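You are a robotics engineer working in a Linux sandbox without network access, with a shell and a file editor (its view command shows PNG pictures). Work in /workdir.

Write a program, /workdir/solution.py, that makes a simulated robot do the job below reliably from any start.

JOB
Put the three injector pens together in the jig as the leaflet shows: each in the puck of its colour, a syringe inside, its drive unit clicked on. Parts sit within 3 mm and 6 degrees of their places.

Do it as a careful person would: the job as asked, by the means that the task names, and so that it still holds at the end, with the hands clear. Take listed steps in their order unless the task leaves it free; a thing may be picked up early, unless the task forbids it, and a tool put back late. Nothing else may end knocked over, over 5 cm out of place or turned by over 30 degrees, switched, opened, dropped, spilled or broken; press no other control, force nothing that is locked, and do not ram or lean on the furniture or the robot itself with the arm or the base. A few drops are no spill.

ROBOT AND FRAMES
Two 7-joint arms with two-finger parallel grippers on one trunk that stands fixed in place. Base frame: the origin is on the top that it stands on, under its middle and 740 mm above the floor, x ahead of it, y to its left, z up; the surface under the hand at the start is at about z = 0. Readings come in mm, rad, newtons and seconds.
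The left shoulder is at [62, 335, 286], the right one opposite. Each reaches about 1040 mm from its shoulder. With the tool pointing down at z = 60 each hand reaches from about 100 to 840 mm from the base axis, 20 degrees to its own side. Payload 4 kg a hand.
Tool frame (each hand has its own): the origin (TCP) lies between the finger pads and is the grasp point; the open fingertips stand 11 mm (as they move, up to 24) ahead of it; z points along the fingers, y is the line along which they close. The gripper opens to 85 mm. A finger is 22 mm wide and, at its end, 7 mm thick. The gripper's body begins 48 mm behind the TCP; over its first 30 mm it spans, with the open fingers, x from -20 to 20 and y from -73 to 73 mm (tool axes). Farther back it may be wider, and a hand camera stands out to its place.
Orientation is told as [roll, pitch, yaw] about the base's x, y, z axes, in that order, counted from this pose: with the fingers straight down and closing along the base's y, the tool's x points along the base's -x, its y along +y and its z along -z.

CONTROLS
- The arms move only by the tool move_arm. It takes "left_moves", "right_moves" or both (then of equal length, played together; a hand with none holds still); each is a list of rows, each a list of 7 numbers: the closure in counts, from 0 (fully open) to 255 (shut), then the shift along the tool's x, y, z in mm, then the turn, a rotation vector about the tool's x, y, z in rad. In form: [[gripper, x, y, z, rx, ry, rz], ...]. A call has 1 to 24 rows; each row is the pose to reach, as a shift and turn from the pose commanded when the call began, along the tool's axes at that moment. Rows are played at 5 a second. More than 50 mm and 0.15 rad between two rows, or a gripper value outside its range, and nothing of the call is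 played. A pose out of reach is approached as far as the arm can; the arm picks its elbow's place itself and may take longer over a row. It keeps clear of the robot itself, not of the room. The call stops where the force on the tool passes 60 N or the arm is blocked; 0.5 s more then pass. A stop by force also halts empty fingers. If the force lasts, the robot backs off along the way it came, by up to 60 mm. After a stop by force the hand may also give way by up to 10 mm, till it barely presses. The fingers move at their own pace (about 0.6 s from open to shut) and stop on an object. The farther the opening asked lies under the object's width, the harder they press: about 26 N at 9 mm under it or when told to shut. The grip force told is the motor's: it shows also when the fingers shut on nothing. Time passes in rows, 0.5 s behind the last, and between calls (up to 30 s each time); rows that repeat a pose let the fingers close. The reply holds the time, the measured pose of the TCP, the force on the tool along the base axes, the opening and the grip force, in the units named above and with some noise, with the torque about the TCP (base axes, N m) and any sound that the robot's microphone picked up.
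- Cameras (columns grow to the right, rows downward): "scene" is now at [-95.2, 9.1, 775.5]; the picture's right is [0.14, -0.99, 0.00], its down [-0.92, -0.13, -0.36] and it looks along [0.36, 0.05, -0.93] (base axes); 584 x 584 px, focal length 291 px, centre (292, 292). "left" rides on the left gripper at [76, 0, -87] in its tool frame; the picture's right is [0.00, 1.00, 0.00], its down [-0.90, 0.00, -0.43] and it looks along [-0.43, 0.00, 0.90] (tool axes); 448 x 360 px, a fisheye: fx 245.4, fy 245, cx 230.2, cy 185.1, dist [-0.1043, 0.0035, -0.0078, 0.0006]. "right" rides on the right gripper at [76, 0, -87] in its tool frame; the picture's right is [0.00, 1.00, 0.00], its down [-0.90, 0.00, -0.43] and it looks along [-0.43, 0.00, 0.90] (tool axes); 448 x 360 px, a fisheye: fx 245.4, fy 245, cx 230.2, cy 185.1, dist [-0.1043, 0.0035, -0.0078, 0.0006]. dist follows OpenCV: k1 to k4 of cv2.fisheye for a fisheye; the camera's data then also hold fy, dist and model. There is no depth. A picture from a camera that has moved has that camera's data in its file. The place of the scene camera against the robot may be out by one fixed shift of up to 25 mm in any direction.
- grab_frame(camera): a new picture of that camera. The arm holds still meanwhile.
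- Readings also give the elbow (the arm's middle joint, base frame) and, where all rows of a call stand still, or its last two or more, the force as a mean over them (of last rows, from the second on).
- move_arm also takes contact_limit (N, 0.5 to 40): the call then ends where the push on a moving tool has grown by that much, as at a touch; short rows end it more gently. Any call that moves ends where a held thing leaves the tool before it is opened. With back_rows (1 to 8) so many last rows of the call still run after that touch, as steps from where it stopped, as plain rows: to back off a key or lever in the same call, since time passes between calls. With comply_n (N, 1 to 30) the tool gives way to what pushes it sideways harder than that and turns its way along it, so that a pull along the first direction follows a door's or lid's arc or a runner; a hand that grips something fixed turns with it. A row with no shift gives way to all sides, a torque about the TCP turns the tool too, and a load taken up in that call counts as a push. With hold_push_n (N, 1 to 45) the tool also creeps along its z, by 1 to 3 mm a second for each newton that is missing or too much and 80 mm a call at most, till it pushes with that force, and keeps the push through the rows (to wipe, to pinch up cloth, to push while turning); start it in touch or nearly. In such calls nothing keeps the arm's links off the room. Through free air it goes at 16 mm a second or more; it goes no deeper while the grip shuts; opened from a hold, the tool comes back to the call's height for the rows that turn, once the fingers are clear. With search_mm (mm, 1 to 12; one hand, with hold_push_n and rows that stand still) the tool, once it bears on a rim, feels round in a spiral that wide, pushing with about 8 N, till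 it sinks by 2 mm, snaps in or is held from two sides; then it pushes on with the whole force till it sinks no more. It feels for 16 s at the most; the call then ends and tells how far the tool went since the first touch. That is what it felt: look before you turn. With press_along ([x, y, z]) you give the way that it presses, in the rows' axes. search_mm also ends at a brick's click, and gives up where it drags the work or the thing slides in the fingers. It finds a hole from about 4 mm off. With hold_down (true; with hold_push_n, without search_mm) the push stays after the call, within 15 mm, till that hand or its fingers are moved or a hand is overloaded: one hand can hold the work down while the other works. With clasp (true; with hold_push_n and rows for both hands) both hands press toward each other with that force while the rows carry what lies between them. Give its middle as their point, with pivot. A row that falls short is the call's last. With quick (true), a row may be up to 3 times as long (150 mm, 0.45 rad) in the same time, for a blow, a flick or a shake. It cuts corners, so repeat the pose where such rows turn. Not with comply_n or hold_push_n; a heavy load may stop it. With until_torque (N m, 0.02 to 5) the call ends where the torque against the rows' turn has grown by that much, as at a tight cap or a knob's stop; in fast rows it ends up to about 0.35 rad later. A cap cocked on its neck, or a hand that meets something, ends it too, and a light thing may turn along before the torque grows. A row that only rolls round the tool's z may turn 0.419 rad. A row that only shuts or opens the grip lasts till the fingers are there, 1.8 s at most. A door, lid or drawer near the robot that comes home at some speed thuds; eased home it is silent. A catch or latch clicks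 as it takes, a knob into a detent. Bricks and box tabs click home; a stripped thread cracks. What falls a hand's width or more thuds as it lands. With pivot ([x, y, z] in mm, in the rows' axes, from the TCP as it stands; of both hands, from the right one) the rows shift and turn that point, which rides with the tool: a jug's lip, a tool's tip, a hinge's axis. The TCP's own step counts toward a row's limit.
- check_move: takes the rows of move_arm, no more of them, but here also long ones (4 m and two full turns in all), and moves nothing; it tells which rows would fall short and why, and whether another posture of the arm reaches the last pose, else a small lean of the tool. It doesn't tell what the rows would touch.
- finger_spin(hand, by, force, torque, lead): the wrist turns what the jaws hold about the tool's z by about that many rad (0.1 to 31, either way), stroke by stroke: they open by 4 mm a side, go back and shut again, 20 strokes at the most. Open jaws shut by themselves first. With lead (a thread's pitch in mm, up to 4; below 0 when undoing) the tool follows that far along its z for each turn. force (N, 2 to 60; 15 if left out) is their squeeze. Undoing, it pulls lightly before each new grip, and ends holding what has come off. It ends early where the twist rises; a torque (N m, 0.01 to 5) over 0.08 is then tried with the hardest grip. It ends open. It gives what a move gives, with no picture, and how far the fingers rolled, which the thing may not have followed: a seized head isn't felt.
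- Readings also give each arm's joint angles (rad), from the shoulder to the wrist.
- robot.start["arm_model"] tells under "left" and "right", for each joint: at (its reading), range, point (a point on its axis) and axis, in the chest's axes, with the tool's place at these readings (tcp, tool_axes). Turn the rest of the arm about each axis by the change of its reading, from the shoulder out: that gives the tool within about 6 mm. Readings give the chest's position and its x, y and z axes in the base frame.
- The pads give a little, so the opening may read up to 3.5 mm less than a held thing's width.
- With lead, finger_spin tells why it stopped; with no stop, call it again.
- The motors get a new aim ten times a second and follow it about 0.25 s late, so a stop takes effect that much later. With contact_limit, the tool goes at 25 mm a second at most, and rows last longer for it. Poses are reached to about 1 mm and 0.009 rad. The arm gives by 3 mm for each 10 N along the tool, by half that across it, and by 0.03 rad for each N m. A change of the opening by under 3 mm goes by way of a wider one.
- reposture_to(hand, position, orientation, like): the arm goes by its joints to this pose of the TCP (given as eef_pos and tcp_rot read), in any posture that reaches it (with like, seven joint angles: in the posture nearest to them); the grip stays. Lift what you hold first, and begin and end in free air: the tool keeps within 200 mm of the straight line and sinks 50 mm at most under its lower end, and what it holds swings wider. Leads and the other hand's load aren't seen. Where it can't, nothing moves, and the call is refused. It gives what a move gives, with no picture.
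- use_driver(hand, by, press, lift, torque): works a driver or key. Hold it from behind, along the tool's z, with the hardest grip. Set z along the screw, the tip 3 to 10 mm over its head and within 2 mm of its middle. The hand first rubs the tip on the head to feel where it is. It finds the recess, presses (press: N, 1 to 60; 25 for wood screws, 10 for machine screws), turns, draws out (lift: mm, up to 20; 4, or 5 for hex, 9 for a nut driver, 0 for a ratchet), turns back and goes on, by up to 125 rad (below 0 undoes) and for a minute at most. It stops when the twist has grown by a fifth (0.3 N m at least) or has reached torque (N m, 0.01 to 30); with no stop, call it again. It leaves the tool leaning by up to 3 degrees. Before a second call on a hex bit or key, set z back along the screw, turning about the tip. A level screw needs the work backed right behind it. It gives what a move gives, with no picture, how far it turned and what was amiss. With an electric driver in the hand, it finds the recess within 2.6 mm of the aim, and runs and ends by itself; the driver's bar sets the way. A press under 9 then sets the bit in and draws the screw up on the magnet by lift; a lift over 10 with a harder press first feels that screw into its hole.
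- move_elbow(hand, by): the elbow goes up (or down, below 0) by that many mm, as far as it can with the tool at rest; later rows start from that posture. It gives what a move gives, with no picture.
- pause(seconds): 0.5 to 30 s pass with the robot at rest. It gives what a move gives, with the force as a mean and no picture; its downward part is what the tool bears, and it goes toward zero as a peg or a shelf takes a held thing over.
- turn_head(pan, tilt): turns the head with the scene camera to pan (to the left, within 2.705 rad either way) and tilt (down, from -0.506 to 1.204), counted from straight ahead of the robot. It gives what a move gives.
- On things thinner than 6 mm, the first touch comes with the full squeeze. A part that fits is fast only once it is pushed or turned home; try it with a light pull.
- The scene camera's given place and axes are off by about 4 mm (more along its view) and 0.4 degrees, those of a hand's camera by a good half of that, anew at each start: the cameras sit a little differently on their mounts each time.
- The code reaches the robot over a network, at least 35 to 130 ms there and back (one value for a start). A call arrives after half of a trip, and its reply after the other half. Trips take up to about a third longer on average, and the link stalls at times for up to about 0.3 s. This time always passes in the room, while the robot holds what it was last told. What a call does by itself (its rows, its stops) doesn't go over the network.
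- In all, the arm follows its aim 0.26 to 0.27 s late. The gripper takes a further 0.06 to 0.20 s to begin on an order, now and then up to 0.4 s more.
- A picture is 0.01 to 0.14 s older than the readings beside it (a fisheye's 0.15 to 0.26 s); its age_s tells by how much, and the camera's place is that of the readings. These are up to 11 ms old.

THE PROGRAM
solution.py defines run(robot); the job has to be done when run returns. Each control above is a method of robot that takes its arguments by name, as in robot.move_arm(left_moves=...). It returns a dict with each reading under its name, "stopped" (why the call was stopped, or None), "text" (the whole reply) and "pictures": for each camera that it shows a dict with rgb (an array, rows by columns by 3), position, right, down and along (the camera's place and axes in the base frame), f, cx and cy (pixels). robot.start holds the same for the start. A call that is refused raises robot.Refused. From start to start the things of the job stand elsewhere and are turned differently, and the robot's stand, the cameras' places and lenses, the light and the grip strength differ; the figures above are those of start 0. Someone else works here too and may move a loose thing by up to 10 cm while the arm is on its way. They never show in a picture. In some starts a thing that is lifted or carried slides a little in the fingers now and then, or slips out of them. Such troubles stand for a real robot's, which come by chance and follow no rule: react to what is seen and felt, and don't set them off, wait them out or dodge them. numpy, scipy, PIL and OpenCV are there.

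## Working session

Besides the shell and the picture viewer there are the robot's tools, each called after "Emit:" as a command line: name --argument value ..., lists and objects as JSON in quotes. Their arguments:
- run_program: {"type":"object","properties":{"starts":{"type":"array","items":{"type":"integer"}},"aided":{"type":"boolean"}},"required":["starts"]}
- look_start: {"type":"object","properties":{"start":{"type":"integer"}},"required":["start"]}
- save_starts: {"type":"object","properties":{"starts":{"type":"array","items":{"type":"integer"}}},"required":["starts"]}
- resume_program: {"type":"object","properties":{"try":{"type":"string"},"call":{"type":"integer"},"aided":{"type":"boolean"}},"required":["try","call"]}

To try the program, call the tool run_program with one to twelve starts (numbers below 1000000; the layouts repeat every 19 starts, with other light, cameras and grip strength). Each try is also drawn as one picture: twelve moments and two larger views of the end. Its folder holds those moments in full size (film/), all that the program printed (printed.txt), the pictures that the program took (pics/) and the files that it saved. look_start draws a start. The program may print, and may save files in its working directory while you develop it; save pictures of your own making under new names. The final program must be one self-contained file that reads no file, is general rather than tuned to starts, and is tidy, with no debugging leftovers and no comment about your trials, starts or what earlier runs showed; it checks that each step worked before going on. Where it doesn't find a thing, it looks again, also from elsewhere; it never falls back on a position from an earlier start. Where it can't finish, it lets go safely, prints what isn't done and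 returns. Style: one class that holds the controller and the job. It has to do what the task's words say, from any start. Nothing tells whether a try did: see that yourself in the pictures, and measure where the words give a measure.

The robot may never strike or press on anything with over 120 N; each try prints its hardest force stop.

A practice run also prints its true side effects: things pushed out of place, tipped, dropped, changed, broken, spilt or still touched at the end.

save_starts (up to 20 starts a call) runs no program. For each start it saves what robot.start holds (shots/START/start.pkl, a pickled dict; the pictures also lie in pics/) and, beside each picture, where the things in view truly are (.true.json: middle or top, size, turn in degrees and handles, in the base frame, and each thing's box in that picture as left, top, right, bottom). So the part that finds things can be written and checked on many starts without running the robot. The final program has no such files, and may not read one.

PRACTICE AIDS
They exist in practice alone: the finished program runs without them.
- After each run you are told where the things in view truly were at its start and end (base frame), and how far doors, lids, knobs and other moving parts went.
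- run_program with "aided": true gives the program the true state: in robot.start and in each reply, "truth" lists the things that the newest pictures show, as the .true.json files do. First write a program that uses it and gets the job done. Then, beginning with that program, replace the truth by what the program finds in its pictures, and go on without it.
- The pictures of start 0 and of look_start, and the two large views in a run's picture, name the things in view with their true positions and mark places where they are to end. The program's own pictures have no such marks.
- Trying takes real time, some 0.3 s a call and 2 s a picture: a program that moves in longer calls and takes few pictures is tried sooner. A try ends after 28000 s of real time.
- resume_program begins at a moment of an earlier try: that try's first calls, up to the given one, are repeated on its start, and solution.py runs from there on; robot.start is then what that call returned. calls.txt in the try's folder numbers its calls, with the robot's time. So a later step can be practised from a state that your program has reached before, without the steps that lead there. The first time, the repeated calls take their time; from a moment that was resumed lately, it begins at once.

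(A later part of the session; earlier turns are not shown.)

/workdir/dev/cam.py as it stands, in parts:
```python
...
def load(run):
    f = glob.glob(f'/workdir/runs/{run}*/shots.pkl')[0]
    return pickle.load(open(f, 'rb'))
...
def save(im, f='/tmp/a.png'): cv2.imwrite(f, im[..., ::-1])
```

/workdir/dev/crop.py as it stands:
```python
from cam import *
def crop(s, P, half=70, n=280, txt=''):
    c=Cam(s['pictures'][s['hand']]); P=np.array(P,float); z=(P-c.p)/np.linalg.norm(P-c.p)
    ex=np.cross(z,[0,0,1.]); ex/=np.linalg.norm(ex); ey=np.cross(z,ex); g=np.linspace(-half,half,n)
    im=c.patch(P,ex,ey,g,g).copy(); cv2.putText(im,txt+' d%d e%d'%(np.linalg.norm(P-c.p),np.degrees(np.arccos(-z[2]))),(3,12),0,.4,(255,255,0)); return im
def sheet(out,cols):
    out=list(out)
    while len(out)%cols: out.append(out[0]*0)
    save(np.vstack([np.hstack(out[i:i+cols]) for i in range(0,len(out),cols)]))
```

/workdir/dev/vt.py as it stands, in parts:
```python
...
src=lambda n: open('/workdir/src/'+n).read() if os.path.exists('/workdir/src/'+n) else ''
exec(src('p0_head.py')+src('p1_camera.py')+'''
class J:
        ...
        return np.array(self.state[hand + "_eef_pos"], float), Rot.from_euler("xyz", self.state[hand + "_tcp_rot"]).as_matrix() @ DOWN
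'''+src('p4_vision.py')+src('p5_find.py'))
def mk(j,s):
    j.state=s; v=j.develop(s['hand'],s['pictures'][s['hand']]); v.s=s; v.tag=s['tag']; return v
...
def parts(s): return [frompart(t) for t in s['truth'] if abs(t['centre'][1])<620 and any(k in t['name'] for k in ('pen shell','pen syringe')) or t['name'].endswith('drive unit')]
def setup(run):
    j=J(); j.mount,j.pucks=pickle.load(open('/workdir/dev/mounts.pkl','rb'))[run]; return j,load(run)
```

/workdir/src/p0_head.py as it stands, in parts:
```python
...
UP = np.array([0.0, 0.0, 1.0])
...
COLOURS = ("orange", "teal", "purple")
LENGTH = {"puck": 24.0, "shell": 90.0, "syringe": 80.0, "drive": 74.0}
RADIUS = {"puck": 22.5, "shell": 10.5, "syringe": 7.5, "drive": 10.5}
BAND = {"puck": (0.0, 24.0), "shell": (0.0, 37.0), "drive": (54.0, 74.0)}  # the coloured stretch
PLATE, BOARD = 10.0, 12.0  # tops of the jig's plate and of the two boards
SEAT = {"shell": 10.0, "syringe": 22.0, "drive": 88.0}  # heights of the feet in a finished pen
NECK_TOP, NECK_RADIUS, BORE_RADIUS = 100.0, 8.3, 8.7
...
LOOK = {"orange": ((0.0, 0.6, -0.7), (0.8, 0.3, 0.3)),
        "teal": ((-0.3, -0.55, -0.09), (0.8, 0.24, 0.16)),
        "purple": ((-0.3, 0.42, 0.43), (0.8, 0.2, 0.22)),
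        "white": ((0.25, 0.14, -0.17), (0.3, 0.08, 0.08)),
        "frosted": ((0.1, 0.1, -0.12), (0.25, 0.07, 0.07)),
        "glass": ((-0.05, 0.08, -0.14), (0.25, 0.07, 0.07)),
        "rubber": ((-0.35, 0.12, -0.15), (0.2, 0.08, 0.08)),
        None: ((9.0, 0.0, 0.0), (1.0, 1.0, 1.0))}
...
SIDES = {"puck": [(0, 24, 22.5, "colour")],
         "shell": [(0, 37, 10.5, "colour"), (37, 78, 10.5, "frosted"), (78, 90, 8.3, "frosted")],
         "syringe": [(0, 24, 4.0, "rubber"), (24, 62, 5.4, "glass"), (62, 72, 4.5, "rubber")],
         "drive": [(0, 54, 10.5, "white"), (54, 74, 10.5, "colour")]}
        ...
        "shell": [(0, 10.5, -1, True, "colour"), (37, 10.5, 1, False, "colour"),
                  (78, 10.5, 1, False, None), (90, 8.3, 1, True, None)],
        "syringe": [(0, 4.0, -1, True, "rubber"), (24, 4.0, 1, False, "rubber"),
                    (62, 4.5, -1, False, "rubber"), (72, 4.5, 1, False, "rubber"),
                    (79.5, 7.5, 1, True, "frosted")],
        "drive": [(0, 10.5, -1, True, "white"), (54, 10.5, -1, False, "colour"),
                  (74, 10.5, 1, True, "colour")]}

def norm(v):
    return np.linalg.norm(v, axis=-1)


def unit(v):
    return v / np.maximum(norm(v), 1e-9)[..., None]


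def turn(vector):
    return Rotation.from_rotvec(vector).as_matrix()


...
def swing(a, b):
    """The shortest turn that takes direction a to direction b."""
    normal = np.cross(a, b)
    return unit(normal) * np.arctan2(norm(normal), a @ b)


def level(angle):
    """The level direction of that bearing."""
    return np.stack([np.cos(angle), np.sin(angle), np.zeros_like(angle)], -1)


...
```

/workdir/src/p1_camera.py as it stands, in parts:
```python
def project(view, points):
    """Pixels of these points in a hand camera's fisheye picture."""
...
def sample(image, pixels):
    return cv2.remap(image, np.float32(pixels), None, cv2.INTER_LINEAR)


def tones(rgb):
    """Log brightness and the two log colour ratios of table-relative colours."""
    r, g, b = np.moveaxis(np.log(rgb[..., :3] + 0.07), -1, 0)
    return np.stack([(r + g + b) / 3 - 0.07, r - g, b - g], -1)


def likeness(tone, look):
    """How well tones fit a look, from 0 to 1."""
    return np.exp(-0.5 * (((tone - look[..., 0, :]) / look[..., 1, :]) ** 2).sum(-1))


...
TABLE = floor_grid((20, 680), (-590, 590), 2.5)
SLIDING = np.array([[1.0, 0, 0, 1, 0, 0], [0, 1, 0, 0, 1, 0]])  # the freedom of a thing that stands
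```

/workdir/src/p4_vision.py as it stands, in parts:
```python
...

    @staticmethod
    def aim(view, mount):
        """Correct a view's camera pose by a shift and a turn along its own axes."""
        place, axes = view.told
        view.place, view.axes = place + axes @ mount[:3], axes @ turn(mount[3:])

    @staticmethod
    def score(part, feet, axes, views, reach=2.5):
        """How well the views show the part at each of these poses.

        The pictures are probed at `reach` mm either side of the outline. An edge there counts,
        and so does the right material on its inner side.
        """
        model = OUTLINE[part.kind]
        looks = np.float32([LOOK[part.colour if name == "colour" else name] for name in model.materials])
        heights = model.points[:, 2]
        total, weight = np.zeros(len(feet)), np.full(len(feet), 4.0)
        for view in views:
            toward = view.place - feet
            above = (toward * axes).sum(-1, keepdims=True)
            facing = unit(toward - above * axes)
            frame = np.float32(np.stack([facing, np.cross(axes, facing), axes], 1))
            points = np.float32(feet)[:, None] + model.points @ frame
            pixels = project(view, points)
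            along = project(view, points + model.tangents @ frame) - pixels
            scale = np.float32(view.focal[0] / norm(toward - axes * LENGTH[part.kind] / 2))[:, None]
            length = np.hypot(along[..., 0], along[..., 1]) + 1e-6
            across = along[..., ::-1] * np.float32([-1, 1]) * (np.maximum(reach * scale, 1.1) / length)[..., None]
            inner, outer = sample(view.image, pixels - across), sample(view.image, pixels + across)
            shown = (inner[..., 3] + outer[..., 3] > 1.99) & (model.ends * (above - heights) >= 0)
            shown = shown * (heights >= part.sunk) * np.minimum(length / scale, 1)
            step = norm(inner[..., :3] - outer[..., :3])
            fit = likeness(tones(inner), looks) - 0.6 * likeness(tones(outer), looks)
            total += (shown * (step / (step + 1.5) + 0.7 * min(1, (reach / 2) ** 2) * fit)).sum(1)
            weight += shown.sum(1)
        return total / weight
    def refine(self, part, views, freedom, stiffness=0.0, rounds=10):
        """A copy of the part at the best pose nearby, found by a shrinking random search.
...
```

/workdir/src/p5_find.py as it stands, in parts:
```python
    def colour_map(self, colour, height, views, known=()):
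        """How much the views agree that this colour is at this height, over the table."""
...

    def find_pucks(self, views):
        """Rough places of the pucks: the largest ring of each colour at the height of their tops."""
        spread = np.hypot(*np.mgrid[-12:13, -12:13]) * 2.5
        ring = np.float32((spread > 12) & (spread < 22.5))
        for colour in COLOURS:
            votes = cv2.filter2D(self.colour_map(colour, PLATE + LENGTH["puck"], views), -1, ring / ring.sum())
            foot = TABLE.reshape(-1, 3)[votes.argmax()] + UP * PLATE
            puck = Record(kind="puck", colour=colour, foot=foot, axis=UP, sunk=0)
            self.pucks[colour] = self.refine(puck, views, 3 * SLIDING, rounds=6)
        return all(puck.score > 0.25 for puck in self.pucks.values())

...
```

```bash
cd /workdir/src; python - <<'E'
s=open('p0_head.py').read()
s=s.replace('"white": ((0.25, 0.14, -0.17), (0.3, 0.08, 0.08))','"white": ((0.15, 0.12, -0.14), (0.3, 0.07, 0.07))')
s=s.replace('"frosted": ((0.1, 0.1, -0.12), (0.25, 0.07, 0.07))','"frosted": ((0.0, 0.11, -0.12), (0.25, 0.07, 0.07))')
s=s.replace('"glass": ((-0.05, 0.08, -0.14), (0.25, 0.07, 0.07))','"glass": ((-0.1, 0.1, -0.14), (0.25, 0.07, 0.07))')
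s=s.replace('"rubber": ((-0.35, 0.12, -0.15), (0.2, 0.08, 0.08))','"rubber": ((-0.4, 0.12, -0.14), (0.2, 0.07, 0.07))')
s=s.replace('(78, 90, 8.3, "frosted")','(78, 90, 8.2, "frosted")').replace('(90, 8.3, 1, True, None)','(90, 8.1, 1, True, None), (90, 6.2, 1, True, None)')
s=s.replace('(62, 72, 4.5, "rubber")','(62, 73, 4.7, "rubber")').replace('(62, 4.5, -1, False, "rubber"), (72, 4.5, 1, False, "rubber")','(62, 4.6, -1, False, "rubber"), (73, 4.6, 1, False, "rubber")').replace('(79.5, 7.5, 1','(79.5, 7.3, 1')
s=s.replace('(74, 10.5, 1, True, "colour")','(73, 10.2, 1, True, "colour")')
s=s.replace('''SEAT = {''','''SUNK = {"shell": 16.0, "syringe": 38.0, "drive": 0.0}  # how much of a standing part its holder hides
SEAT = {''')
open('p0_head.py','w').write(s)
s=open('p5_find.py').read()
a=s.index("    def find_pucks(")
s='''
    @staticmethod
    def merge(views, heights, paint, known=()):
        """Maps of the table at these heights: what `paint` makes of the views, averaged over them.

        What the known parts cover in a view does not count.
        """
        total = 0
        for view in views:
            free = view.image[..., 3].copy()
            for part in known:
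                ring = RADIUS[part.kind] * level(np.arange(12) * np.pi / 6) @ turn(swing(UP, part.axis)).T
                ends = [part.foot + part.axis * along + 1.1 * ring for along in (0, LENGTH[part.kind])]
                cv2.fillConvexPoly(free, cv2.convexHull(np.int32(project(view, np.vstack(ends)).round())), 0)
            layers = np.dstack([paint(view.image), np.ones_like(free)]) * free[..., None]
            total = total + np.array([sample(layers, project(view, TABLE + UP * z)) for z in heights])
        return total[..., :-1] / (total[..., -1:] + 0.01), total[..., -1]

    def material_map(self, material, heights, views, known=()):
        """How much the views agree on finding this material at each place and height."""
        share, count = self.merge(views, heights, lambda image: likeness(tones(image), np.float32(LOOK[material])), known)
        return share[..., 0] * count / (count + 0.6)

    @staticmethod
    def peaks(maps, count, apart):
        """The strongest separate peaks of a stack of table maps, as (layer, place)."""
        best, layer, found = maps.max(0).ravel(), maps.argmax(0).ravel(), []
        places = TABLE.reshape(-1, 3)
        for _ in range(count):
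            index = best.argmax()
            found.append((layer[index], places[index]))
            best[norm(places - places[index]) < apart] = -np.inf
        return found

'''+s[a:]
s=s.replace('self.colour_map(colour, PLATE + LENGTH["puck"], views)','self.material_map(colour, [PLATE + LENGTH["puck"]], views)[0]')
s+='''
    def stand(self, part, views):
        """The part fitted as standing upright, on whichever of the three levels is nearest."""
        height = min((0.0, PLATE, BOARD), key=lambda z: abs(z - part.foot[2]))
        middle = part.foot + part.axis * LENGTH[part.kind] / 2
        upright = Record(**{**vars(part), "foot": np.array([*middle[:2], height]), "axis": UP, "sunk": SUNK[part.kind]})
        return self.refine(upright, views, 2 * SLIDING, rounds=8)

    def fit_freely(self, part, views, spread):
        """The part fitted in all five ways in which it can differ."""
        across = turn(swing(UP, part.axis)).T
        freedom = np.vstack([np.c_[across[:2], 0 * across[:2]], np.c_[0 * across[:2], across[:2]], np.tile(part.axis, 2)])
        fitted = self.refine(part, views, spread * freedom, rounds=12)
        return self.stand(fitted, views) if fitted.axis[2] > 0.99 else fitted

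    def find_coloured(self, kind, colour, views, known):
        """The best fit of a shell or drive unit of this colour, wherever and however it rests."""
        heights = (11, 22, 38, 64, 75)
        maps = [cv2.GaussianBlur(votes, (0, 0), 2) for votes in self.material_map(colour, heights, views, known)]
        bearings = level(np.arange(24) * np.pi / 12)
        axes = np.vstack([UP, -UP, *(unit(bearings + rise * UP) for rise in (-0.2, 0, 0.2, 0.8))])
        guesses = []
        for layer, place in self.peaks(np.array(maps), 4, 20):
            feet = place + UP * heights[layer] - axes * np.mean(BAND[kind])
            lowest = feet[:, 2] + np.minimum(axes[:, 2], 0) * LENGTH[kind] - RADIUS[kind] * norm(axes[:, :2])
            feet[:, 2] -= lowest - np.clip(lowest, 0, BOARD)
            scores = self.score(Record(kind=kind, colour=colour, sunk=0), feet, axes, views, 4.0)
            for index in {0, scores.argmax()}:
                guess = Record(kind=kind, colour=colour, foot=feet[index], axis=axes[index], sunk=0 if index else SUNK[kind])
                guesses.append(self.refine(guess, views, 4 * np.tile(np.eye(3), 2), rounds=4))
        guesses.sort(key=lambda guess: -guess.score)
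        return max((self.fit_freely(guess, views, 3.0) for guess in guesses[:2]), key=lambda part: part.score)

    def find_standing_syringes(self, views, known):
        """Fits of a syringe to everything that may be one of their white tubes, the best first."""
        votes = self.material_map("white", [40], views)[0]
        votes = cv2.GaussianBlur(votes, (0, 0), 2) - cv2.GaussianBlur(votes, (0, 0), 7)
        for part in known:
            votes[norm((TABLE - part.foot)[..., :2]) < RADIUS[part.kind] + 15] = 0
        guesses = [Record(kind="syringe", colour=None, foot=place + UP * BOARD, axis=UP) for _, place in self.peaks(votes[None], 12, 25)]
        return sorted((self.stand(guess, views) for guess in guesses), key=lambda part: -part.score)
'''
open('p5_find.py','w').write(s)
E
cd ../dev; cat > v8.py <<'E'
from vt import *
for run in ('015_start1','015_start2','015_start3','015_start4','015_start5','015_start7'):
    j,S=setup(run); V=[mk(j,s) for s in S[:14]]; T={}
    for v in V:
        for q in parts(v.s): T[q.name+str(q.foot.round(-1))]=q
    def err(r):
        c=r.foot+r.axis*LENGTH[r.kind]/2; return min((c-q.foot-UP*LENGTH[q.kind]/2 for q in T.values() if q.kind==r.kind and q.colour==r.colour),key=norm)
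    t=time.time(); known=[]; o=[]
    for c in COLOURS:
        k=[j.pucks[c]]
        for kind in ('drive','shell'):
            r=j.find_coloured(kind,c,V,k); k.append(r); o.append(f"{c[0]}{kind[0]} {r.score:.2f} {err(r).round(1)}"+(f" ax{r.axis}" if r.axis[2]<1 else ''))
        known+=k
    t1=time.time(); R=j.find_standing_syringes(V,known)
    print(run,round(t1-t,1),round(time.time()-t1,1),*o); print('    ',*[f"{r.score:.2f} {norm(err(r)):.1f}|" for r in R[:7]])
E
python v8.py
```

```text
015_start1 32.0 4.1 od 0.54 [ 0.7 -0.4  0. ] os 0.28 [0.7 0.3 0. ] td 0.46 [ 1.2 -0.3  0. ] ts 0.30 [ 309.1 -224.   -30. ] ax[-0.28 -0.87  0.41] pd 0.44 [ 0.9 -0.5  0. ] ps 0.33 [ 179.9 -272.1  -15.7] ax[0.01 0.99 0.12]
     0.36 1.0| 0.34 0.7| 0.32 1.1| 0.22 343.0| 0.21 52.6| 0.19 87.9| 0.18 364.7|
015_start2 36.4 3.8 od 0.46 [-0.8 -0.   0. ] os 0.31 [-1.4  1.3  0. ] td 0.51 [-0.9  0.   0. ] ts 0.32 [ 260.9 -276.6  -23. ] ax[-0.03  0.97  0.24] pd 0.48 [-1. -0.  0.] ps 0.33 [ 135.3 -220.5  -14. ] ax[-0.01  0.97  0.26]
     0.39 1.6| 0.38 1.1| 0.36 1.1| 0.28 67.1| 0.18 181.5| 0.17 175.9| 0.17 201.8|
015_start3 32.1 3.8 od 0.52 [-0.5  0.1  1.3] ax[ 0.34 -0.94  0.02] os 0.27 [ 1.1 -1.1  0. ] td 0.44 [ 0.3 -0.9  0. ] ts 0.32 [ 279.1 -287.   -13. ] ax[ 0.1   0.99 -0.03] pd 0.40 [ 0.7 -0.5  0. ] ps 0.30 [ 139.6 -292.5  -19.2] ax[-0.16  0.84  0.52]
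     0.33 1.4| 0.30 1.1| 0.29 0.7| 0.25 72.8| 0.23 290.3| 0.17 262.5| 0.16 242.1|
015_start4 31.1 3.7 od 0.50 [-1.2  0.5  0. ] os 0.28 [ 159.5 -158.4    6.3] ax[-0.05 -0.75  0.65] td 0.43 [-0.8  0.4  0. ] ts 0.31 [ 222.3 -162.8    1.6] ax[-0.01 -0.95  0.3 ] pd 0.49 [-1.1  0.2  0. ] ps 0.30 [-0.5  0.3  0. ]
     0.37 1.5| 0.35 1.6| 0.35 1.3| 0.25 60.5| 0.20 109.9| 0.18 122.6| 0.17 344.9|
015_start5 30.7 3.7 od 0.56 [-0.7  0.2  0. ] os 0.32 [ 175.4 -206.9  -17.5] ax[-0.1  -0.99 -0.06] td 0.49 [-1.2  0.4  0. ] ts 0.41 [522.3 178.5 -15.4] ax[ 0.7   0.67 -0.27] pd 0.51 [-1.3  0.4  0. ] ps 0.30 [ 104.8 -235.5  -21.8] ax[0.01 0.99 0.16]
     0.39 1.8| 0.35 1.1| 0.31 0.6| 0.27 69.1| 0.21 238.6| 0.21 255.1| 0.21 302.3|
015_start7 33.1 3.8 od 0.52 [-0.2  0.   0. ] os 0.33 [ 274.8 -150.   -19. ] ax[-0.15 -0.99  0.06] td 0.56 [0.1 1.  0. ] ts 0.27 [0.1 0.6 0. ] pd 0.64 [-0.2  0.6  1. ] ax[ 0.08  0.98 -0.17] ps 0.32 [0.3 1.3 0. ]
     0.38 1.1| 0.38 1.3| 0.34 1.6| 0.21 313.2| 0.19 238.1| 0.18 258.1| 0.16 349.9|
```

```bash
cd /workdir/dev; cat > v9.py <<'E'
from vt import *
rows=[]
for run in ('015_start4','015_start7','015_start5'):
    j,S=setup(run); V=[mk(j,s) for s in S[:14]]
    m,c=j.merge(V,[0,11],lambda im:np.dstack([im[...,:3],tones(im)]))
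    a=np.uint8(np.clip(m[0,...,:3]*(110,125,140),0,255))
    t=m[1,...,3:]; b=np.uint8(np.clip((t[...,1]-t[...,2])/.3,0,1)*255); l=np.uint8(np.clip(m[0,...,3]*.8+.5,0,1)*255)
    rows+= [a,np.dstack([l]*3),np.dstack([b]*3)]
    print([(t['name'],t['centre'],t['yaw']) for t in S[1]['truth'] if 'leaf' in t['name']])
save(np.vstack([np.hstack([r.transpose(1,0,2)[::-1,::-1] for r in rows[i:i+3]]) for i in (0,3,6)]))
E
python v9.py
```

```text
[('leaflet', [485.0, 138.0, 133.0], -90.0)]
[('leaflet', [626.0, 64.0, 133.0], -90.0)]
[('leaflet', [484.0, 0.0, 133.0], -90.0)]
```

View /tmp/a.png

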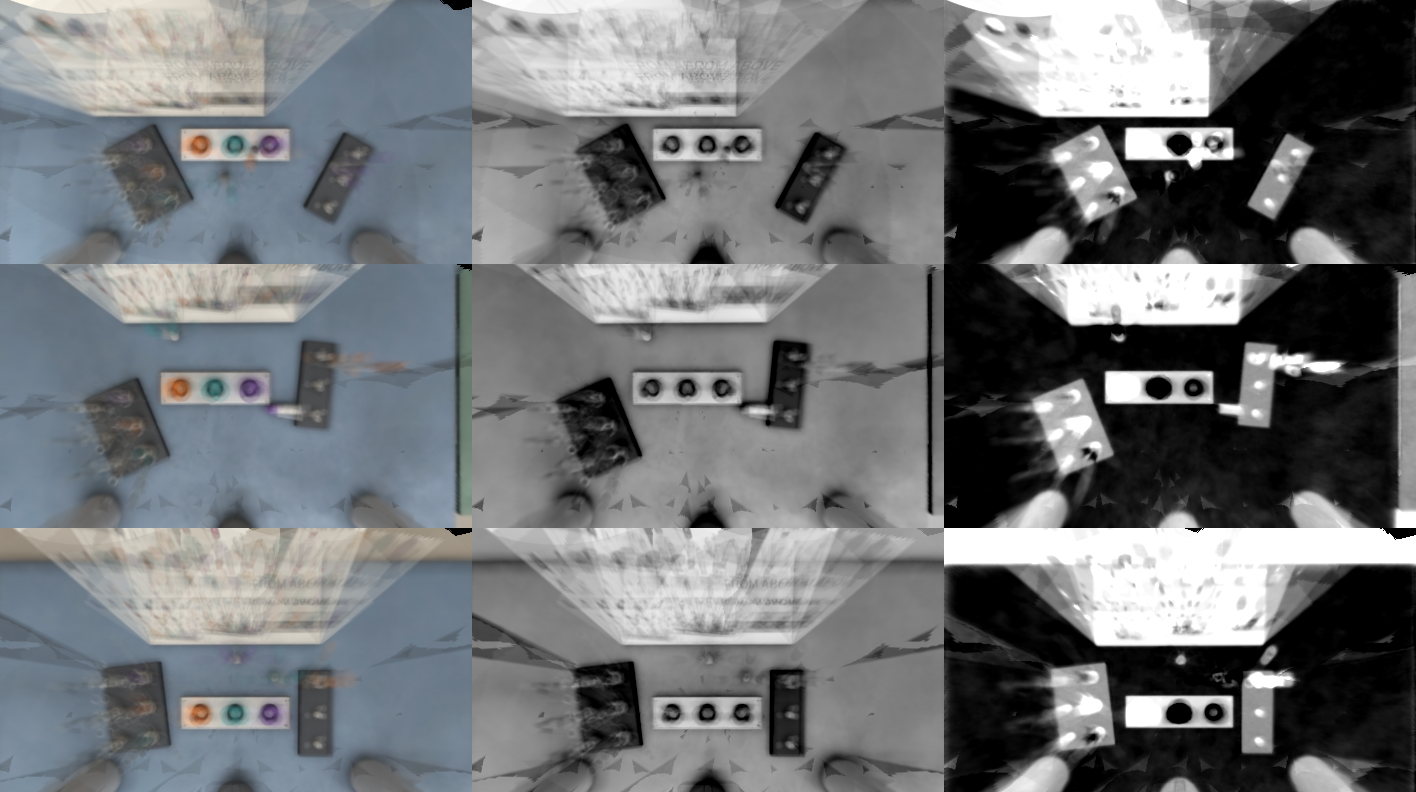

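```bash
cd /workdir; grep -h ' down ' runs/015*/log.txt | awk '{printf "%s ", $3}'; echo; python - <<'E'
import pickle,numpy as np
for n in range(0,39,2):
    s=pickle.load(open(f'shots/{n}/start.pkl','rb')); print(n,*[(np.round(s[h+'_eef_pos']).astype(int).tolist(),np.round(s[h+'_joint angles'],1)[[1,2,4,6]].tolist()) for h in ('left','right')])
E
```

```text
0.2 0.1 24.1 22.6 23.2 0.2 -0.7 1.0 0.7 22.7 24.7 23.0 -1.0 1.7 1.0 1.1 1.2 1.0 -0.6 -0.3 6.7 24.5 -0.3 -0.3 -0.8 0.4 1.2 1.2 0.1 -0.2 21.2 23.3 24.9 -0.4 -1.5 2.2 1.5 1.3 0.8 24.6 24.4 24.5 -0.1 -0.4 -0.3 1.2 0.5 1.7 24.9 1.3 13.6 0.7 -1.2 63.5 1.2 1.2 
0 ([512, 434, 320], [0.4, 0.8, -0.3, -2.6]) ([376, 1, 307], [0.4, -0.0, 0.0, 2.3])
2 ([487, 242, 320], [0.6, -1.2, 0.5, 2.4]) ([430, -162, 330], [0.3, -0.8, 0.2, 2.5])
4 ([460, 290, 265], [0.6, -1.3, 0.6, 2.5]) ([438, -140, 312], [0.4, -0.7, 0.2, 2.5])
6 ([510, 365, 295], [0.4, 0.7, -0.3, -2.8]) ([375, -24, 328], [0.3, -0.1, 0.0, 2.4])
8 ([501, 286, 287], [0.7, -1.4, 0.7, 2.4]) ([432, -157, 298], [0.3, -0.7, 0.2, 2.5])
10 ([427, 170, 302], [0.3, -0.6, 0.2, 2.6]) ([499, -216, 254], [0.5, -0.9, 0.4, 2.5])
12 ([450, 305, 312], [0.5, -1.4, 0.5, 2.6]) ([444, -120, 251], [0.4, -0.6, 0.2, 2.4])
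14 ([420, 187, 276], [0.3, -0.7, 0.2, 2.6]) ([441, -130, 283], [0.4, -0.6, 0.2, 2.4])
16 ([424, 179, 254], [0.3, -0.6, 0.2, 2.5]) ([490, -236, 284], [0.6, -1.1, 0.5, 2.5])
18 ([394, 237, 338], [-0.6, 1.4, 0.6, 2.2]) ([452, -85, 282], [0.4, -0.5, 0.2, 2.4])
20 ([503, 288, 321], [0.5, -1.1, 0.5, 2.6]) ([429, -166, 287], [0.3, -0.8, 0.3, 2.5])
22 ([397, 372, 337], [0.6, -1.7, 0.6, 2.6]) ([375, -29, 276], [0.3, -0.1, 0.0, 2.4])
24 ([502, 467, 304], [0.4, 0.6, -0.2, -2.6]) ([453, -80, 288], [0.4, -0.5, 0.2, 2.4])
26 ([543, 412, 287], [0.6, 0.9, -0.4, -2.6]) ([444, -118, 269], [0.4, -0.6, 0.2, 2.4])
28 ([452, 301, 279], [0.3, -0.7, 0.2, 2.9]) ([441, -130, 316], [0.4, -0.7, 0.2, 2.4])
30 ([471, 414, 348], [0.4, 1.2, -0.4, -2.6]) ([375, -28, 269], [0.3, -0.1, 0.0, 2.4])
32 ([368, 76, 342], [0.2, -0.3, 0.1, 2.4]) ([379, -260, 346], [-0.5, 1.3, 0.5, 2.3])
34 ([456, 295, 276], [-0.9, 1.4, 0.8, 2.2]) ([448, -103, 323], [0.4, -0.4, 0.1, 2.5])
36 ([435, 326, 270], [0.6, -1.5, 0.6, 2.5]) ([536, -88, 252], [0.6, -0.5, 0.3, 2.5])
38 ([505, 465, 301], [0.5, 1.0, -0.4, -2.4]) ([372, -54, 351], [0.3, -0.2, 0.0, 2.4])
```

```bash
cd /workdir; ls; ls src dev; cat src/p0_head.py src/p1_camera.py
```

```text
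dev
pics
runs
shots
solution.py
src
start0
dev:
a1.py
a2.py
base.py
cal0.npy
cam.py
crop.py
e1.py
e2.py
e3.py
e4.py
e5.py
e6.py
e7.py
e8.py
e9.py
fit1.py
kin.py
mont.py
mounts.pkl
q.py
v0.py
v1.py
v2.py
v3.py
v4.py
v5.py
v6.py
v7.py
v8.py
v9.py
vt.py

src:
p0_head.py
p1_camera.py
p4_vision.py
p5_find.py
"""Assemble three injector pens in their jig with a two-armed robot.

Lengths are in mm and angles in rad, in the base frame unless said otherwise. Every part is a
body of revolution; its pose is its foot (the end that is down in the finished pen) and its axis.
"""
from types import SimpleNamespace as Record

import cv2
import numpy as np
from scipy.optimize import least_squares
from scipy.spatial.transform import Rotation

UP = np.array([0.0, 0.0, 1.0])
DOWN = np.diag([-1.0, 1.0, -1.0])  # the tool's axes with the fingers straight down

# The robot.
SIDE = {"left": 1, "right": -1}
SHOULDER = {hand: np.array([60.0, 330.0 * side, 286.0]) for hand, side in SIDE.items()}
UPPER_ARM, FOREARM, WRIST = 420.8, 314.3, 309.5
LENS, GAZE = np.array([76.0, 0.0, -87.0]), np.array([-0.43, 0.0, 0.9])  # tool frame

# The things of the job.
COLOURS = ("orange", "teal", "purple")
LENGTH = {"puck": 24.0, "shell": 90.0, "syringe": 80.0, "drive": 74.0}
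RADIUS = {"puck": 22.5, "shell": 10.5, "syringe": 7.5, "drive": 10.5}
BAND = {"puck": (0.0, 24.0), "shell": (0.0, 37.0), "drive": (54.0, 74.0)}  # the coloured stretch
PLATE, BOARD = 10.0, 12.0  # tops of the jig's plate and of the two boards
SUNK = {"shell": 16.0, "syringe": 38.0, "drive": 0.0}  # how much of a standing part its holder hides
SEAT = {"shell": 10.0, "syringe": 22.0, "drive": 88.0}  # heights of the feet in a finished pen
NECK_TOP, NECK_RADIUS, BORE_RADIUS = 100.0, 8.3, 8.7

# Looks against the bare table (log brightness, log red/green, log blue/green) and their spreads.
LOOK = {"orange": ((0.0, 0.6, -0.7), (0.8, 0.3, 0.3)),
        "teal": ((-0.3, -0.55, -0.09), (0.8, 0.24, 0.16)),
        "purple": ((-0.3, 0.42, 0.43), (0.8, 0.2, 0.22)),
        "white": ((0.15, 0.12, -0.14), (0.3, 0.07, 0.07)),
        "frosted": ((0.0, 0.11, -0.12), (0.25, 0.07, 0.07)),
        "glass": ((-0.1, 0.1, -0.14), (0.25, 0.07, 0.07)),
        "rubber": ((-0.4, 0.12, -0.14), (0.2, 0.07, 0.07)),
        None: ((9.0, 0.0, 0.0), (1.0, 1.0, 1.0))}
# Outlines: sides are (from, to, radius, material); rims are (height, radius, which way the end
# faces, whether its far half can show, material).
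SIDES = {"puck": [(0, 24, 22.5, "colour")],
         "shell": [(0, 37, 10.5, "colour"), (37, 78, 10.5, "frosted"), (78, 90, 8.2, "frosted")],
         "syringe": [(0, 24, 4.0, "rubber"), (24, 62, 5.4, "glass"), (62, 73, 4.7, "rubber")],
         "drive": [(0, 54, 10.5, "white"), (54, 74, 10.5, "colour")]}
RIMS = {"puck": [(0, 22.5, -1, False, "colour"), (24, 22.5, 1, True, "colour"), (24, 11.65, 1, True, None)],
        "shell": [(0, 10.5, -1, True, "colour"), (37, 10.5, 1, False, "colour"),
                  (78, 10.5, 1, False, None), (90, 8.1, 1, True, None), (90, 6.2, 1, True, None)],
        "syringe": [(0, 4.0, -1, True, "rubber"), (24, 4.0, 1, False, "rubber"),
                    (62, 4.6, -1, False, "rubber"), (73, 4.6, 1, False, "rubber"),
                    (79.5, 7.3, 1, True, "frosted")],
        "drive": [(0, 10.5, -1, True, "white"), (54, 10.5, -1, False, "colour"),
                  (73, 10.2, 1, True, "colour")]}


def norm(v):
    return np.linalg.norm(v, axis=-1)


def unit(v):
    return v / np.maximum(norm(v), 1e-9)[..., None]


def turn(vector):
    return Rotation.from_rotvec(vector).as_matrix()


def rotvec(matrix):
    return Rotation.from_matrix(matrix).as_rotvec()


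def swing(a, b):
    """The shortest turn that takes direction a to direction b."""
    normal = np.cross(a, b)
    return unit(normal) * np.arctan2(norm(normal), a @ b)


def level(angle):
    """The level direction of that bearing."""
    return np.stack([np.cos(angle), np.sin(angle), np.zeros_like(angle)], -1)


def tool(yaw, pitch=0.0):
    """The tool's axes: fingers down, pitched about the closing line, then yawed."""
    return Rotation.from_euler("ZY", np.stack(np.broadcast_arrays(yaw, pitch), -1)).as_matrix() @ DOWN


def fingertip(gap):
    """How far the fingertips stand ahead of the TCP at this opening."""
    return 11 + 0.92 * (np.sqrt(57.15 ** 2 - (gap / 2 - 4.6) ** 2) - 42.8)


def hand_spheres(gap):
    """The hand, its camera and the wrist as spheres (x, y, z, radius) in the tool frame."""
    h, tip = gap / 2, fingertip(gap)
    half = [(x, h + 3.5, tip - z, 4) for x in (-7, 0, 7) for z in (4, 12, 20, 28, 36)]
    half += [(x, y, tip, 0) for x in (-11, 11) for y in (h, h + 7)]
    half += [(x, h + 9, tip - z, 6) for x in (-4, 4) for z in (22, 34)]
    for t in np.linspace(0, 1, 4):
        half += [(x, h + 8 + t * (4.7 - h), tip - 45 + t * (-32 - tip), 7) for x in (-13, 13)]
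        half += [(x, h + 25 + t * (37 - h), tip - 49 + t * (-31 - tip), 7) for x in (-7, 7)]
    half += [(0, h + 16, tip - 46, 9), (0, 18, -68, 20), (0, 48, -80, 14), (62, 22, -165, 26)]
    middle = [(0, 0, -68, 20), (0, 0, -110, 40), (76, 0, -97, 24), (48, 0, -118, 18)]
    middle += [(0, 0, z, 48) for z in (-160, -210, -260, -310)]
    return np.vstack([half, np.array(half) * (1, -1, 1, 1), middle])


def outline(kind):
    """Points on a part's outline, in axes whose x points at the camera and whose z is the part's.

    Each has a tangent (with the material on its left), a material, and the end that must face
    the camera for the point to show (0 if it always shows).
    """
    rows = []
    for low, high, radius, material in SIDES[kind]:
        for height in np.linspace(low + 2, high - 2, int((high - low) / 5) + 1):
            rows += [((0, side * radius, height), (0, 0, side), 0, material) for side in (1, -1)]
    for height, radius, end, whole, material in RIMS[kind]:
        count = 4 * int(np.ceil(radius / 2.2))
        for angle in 2 * np.pi * (np.arange(count) + 0.5) / count:
            x, y, near = np.cos(angle), np.sin(angle), np.cos(angle) > 0
            way = -end if near else end
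            if near or whole:
                rows.append(((radius * x, radius * y, height), (-way * y, way * x, 0), 0 if near else end, material))
    points, tangents, ends, materials = zip(*rows)
    return Record(points=np.float32(points), tangents=np.float32(tangents), ends=np.array(ends),
                  materials=materials)


OUTLINE = {kind: outline(kind) for kind in LENGTH}


def project(view, points):
    """Pixels of these points in a hand camera's fisheye picture."""
    q = (np.float32(points) - np.float32(view.place)) @ np.float32(view.axes)
    spread = np.hypot(q[..., 0], q[..., 1]) + 1e-6
    angle = np.minimum(np.arctan2(spread, q[..., 2]), 1.35)
    bent = angle * np.polyval(view.lens, angle * angle)
    return q[..., :2] * (bent / spread)[..., None] * view.focal + view.centre


def sample(image, pixels):
    return cv2.remap(image, np.float32(pixels), None, cv2.INTER_LINEAR)


def tones(rgb):
    """Log brightness and the two log colour ratios of table-relative colours."""
    r, g, b = np.moveaxis(np.log(rgb[..., :3] + 0.07), -1, 0)
    return np.stack([(r + g + b) / 3 - 0.07, r - g, b - g], -1)


def likeness(tone, look):
    """How well tones fit a look, from 0 to 1."""
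    return np.exp(-0.5 * (((tone - look[..., 0, :]) / look[..., 1, :]) ** 2).sum(-1))


def floor_grid(x_range, y_range, step):
    return np.stack(np.meshgrid(np.arange(*x_range, step), np.arange(*y_range, step), [0.0]), -1)[:, :, 0]


TABLE = floor_grid((20, 680), (-590, 590), 2.5)
SLIDING = np.array([[1.0, 0, 0, 1, 0, 0], [0, 1, 0, 0, 1, 0]])  # the freedom of a thing that stands
```

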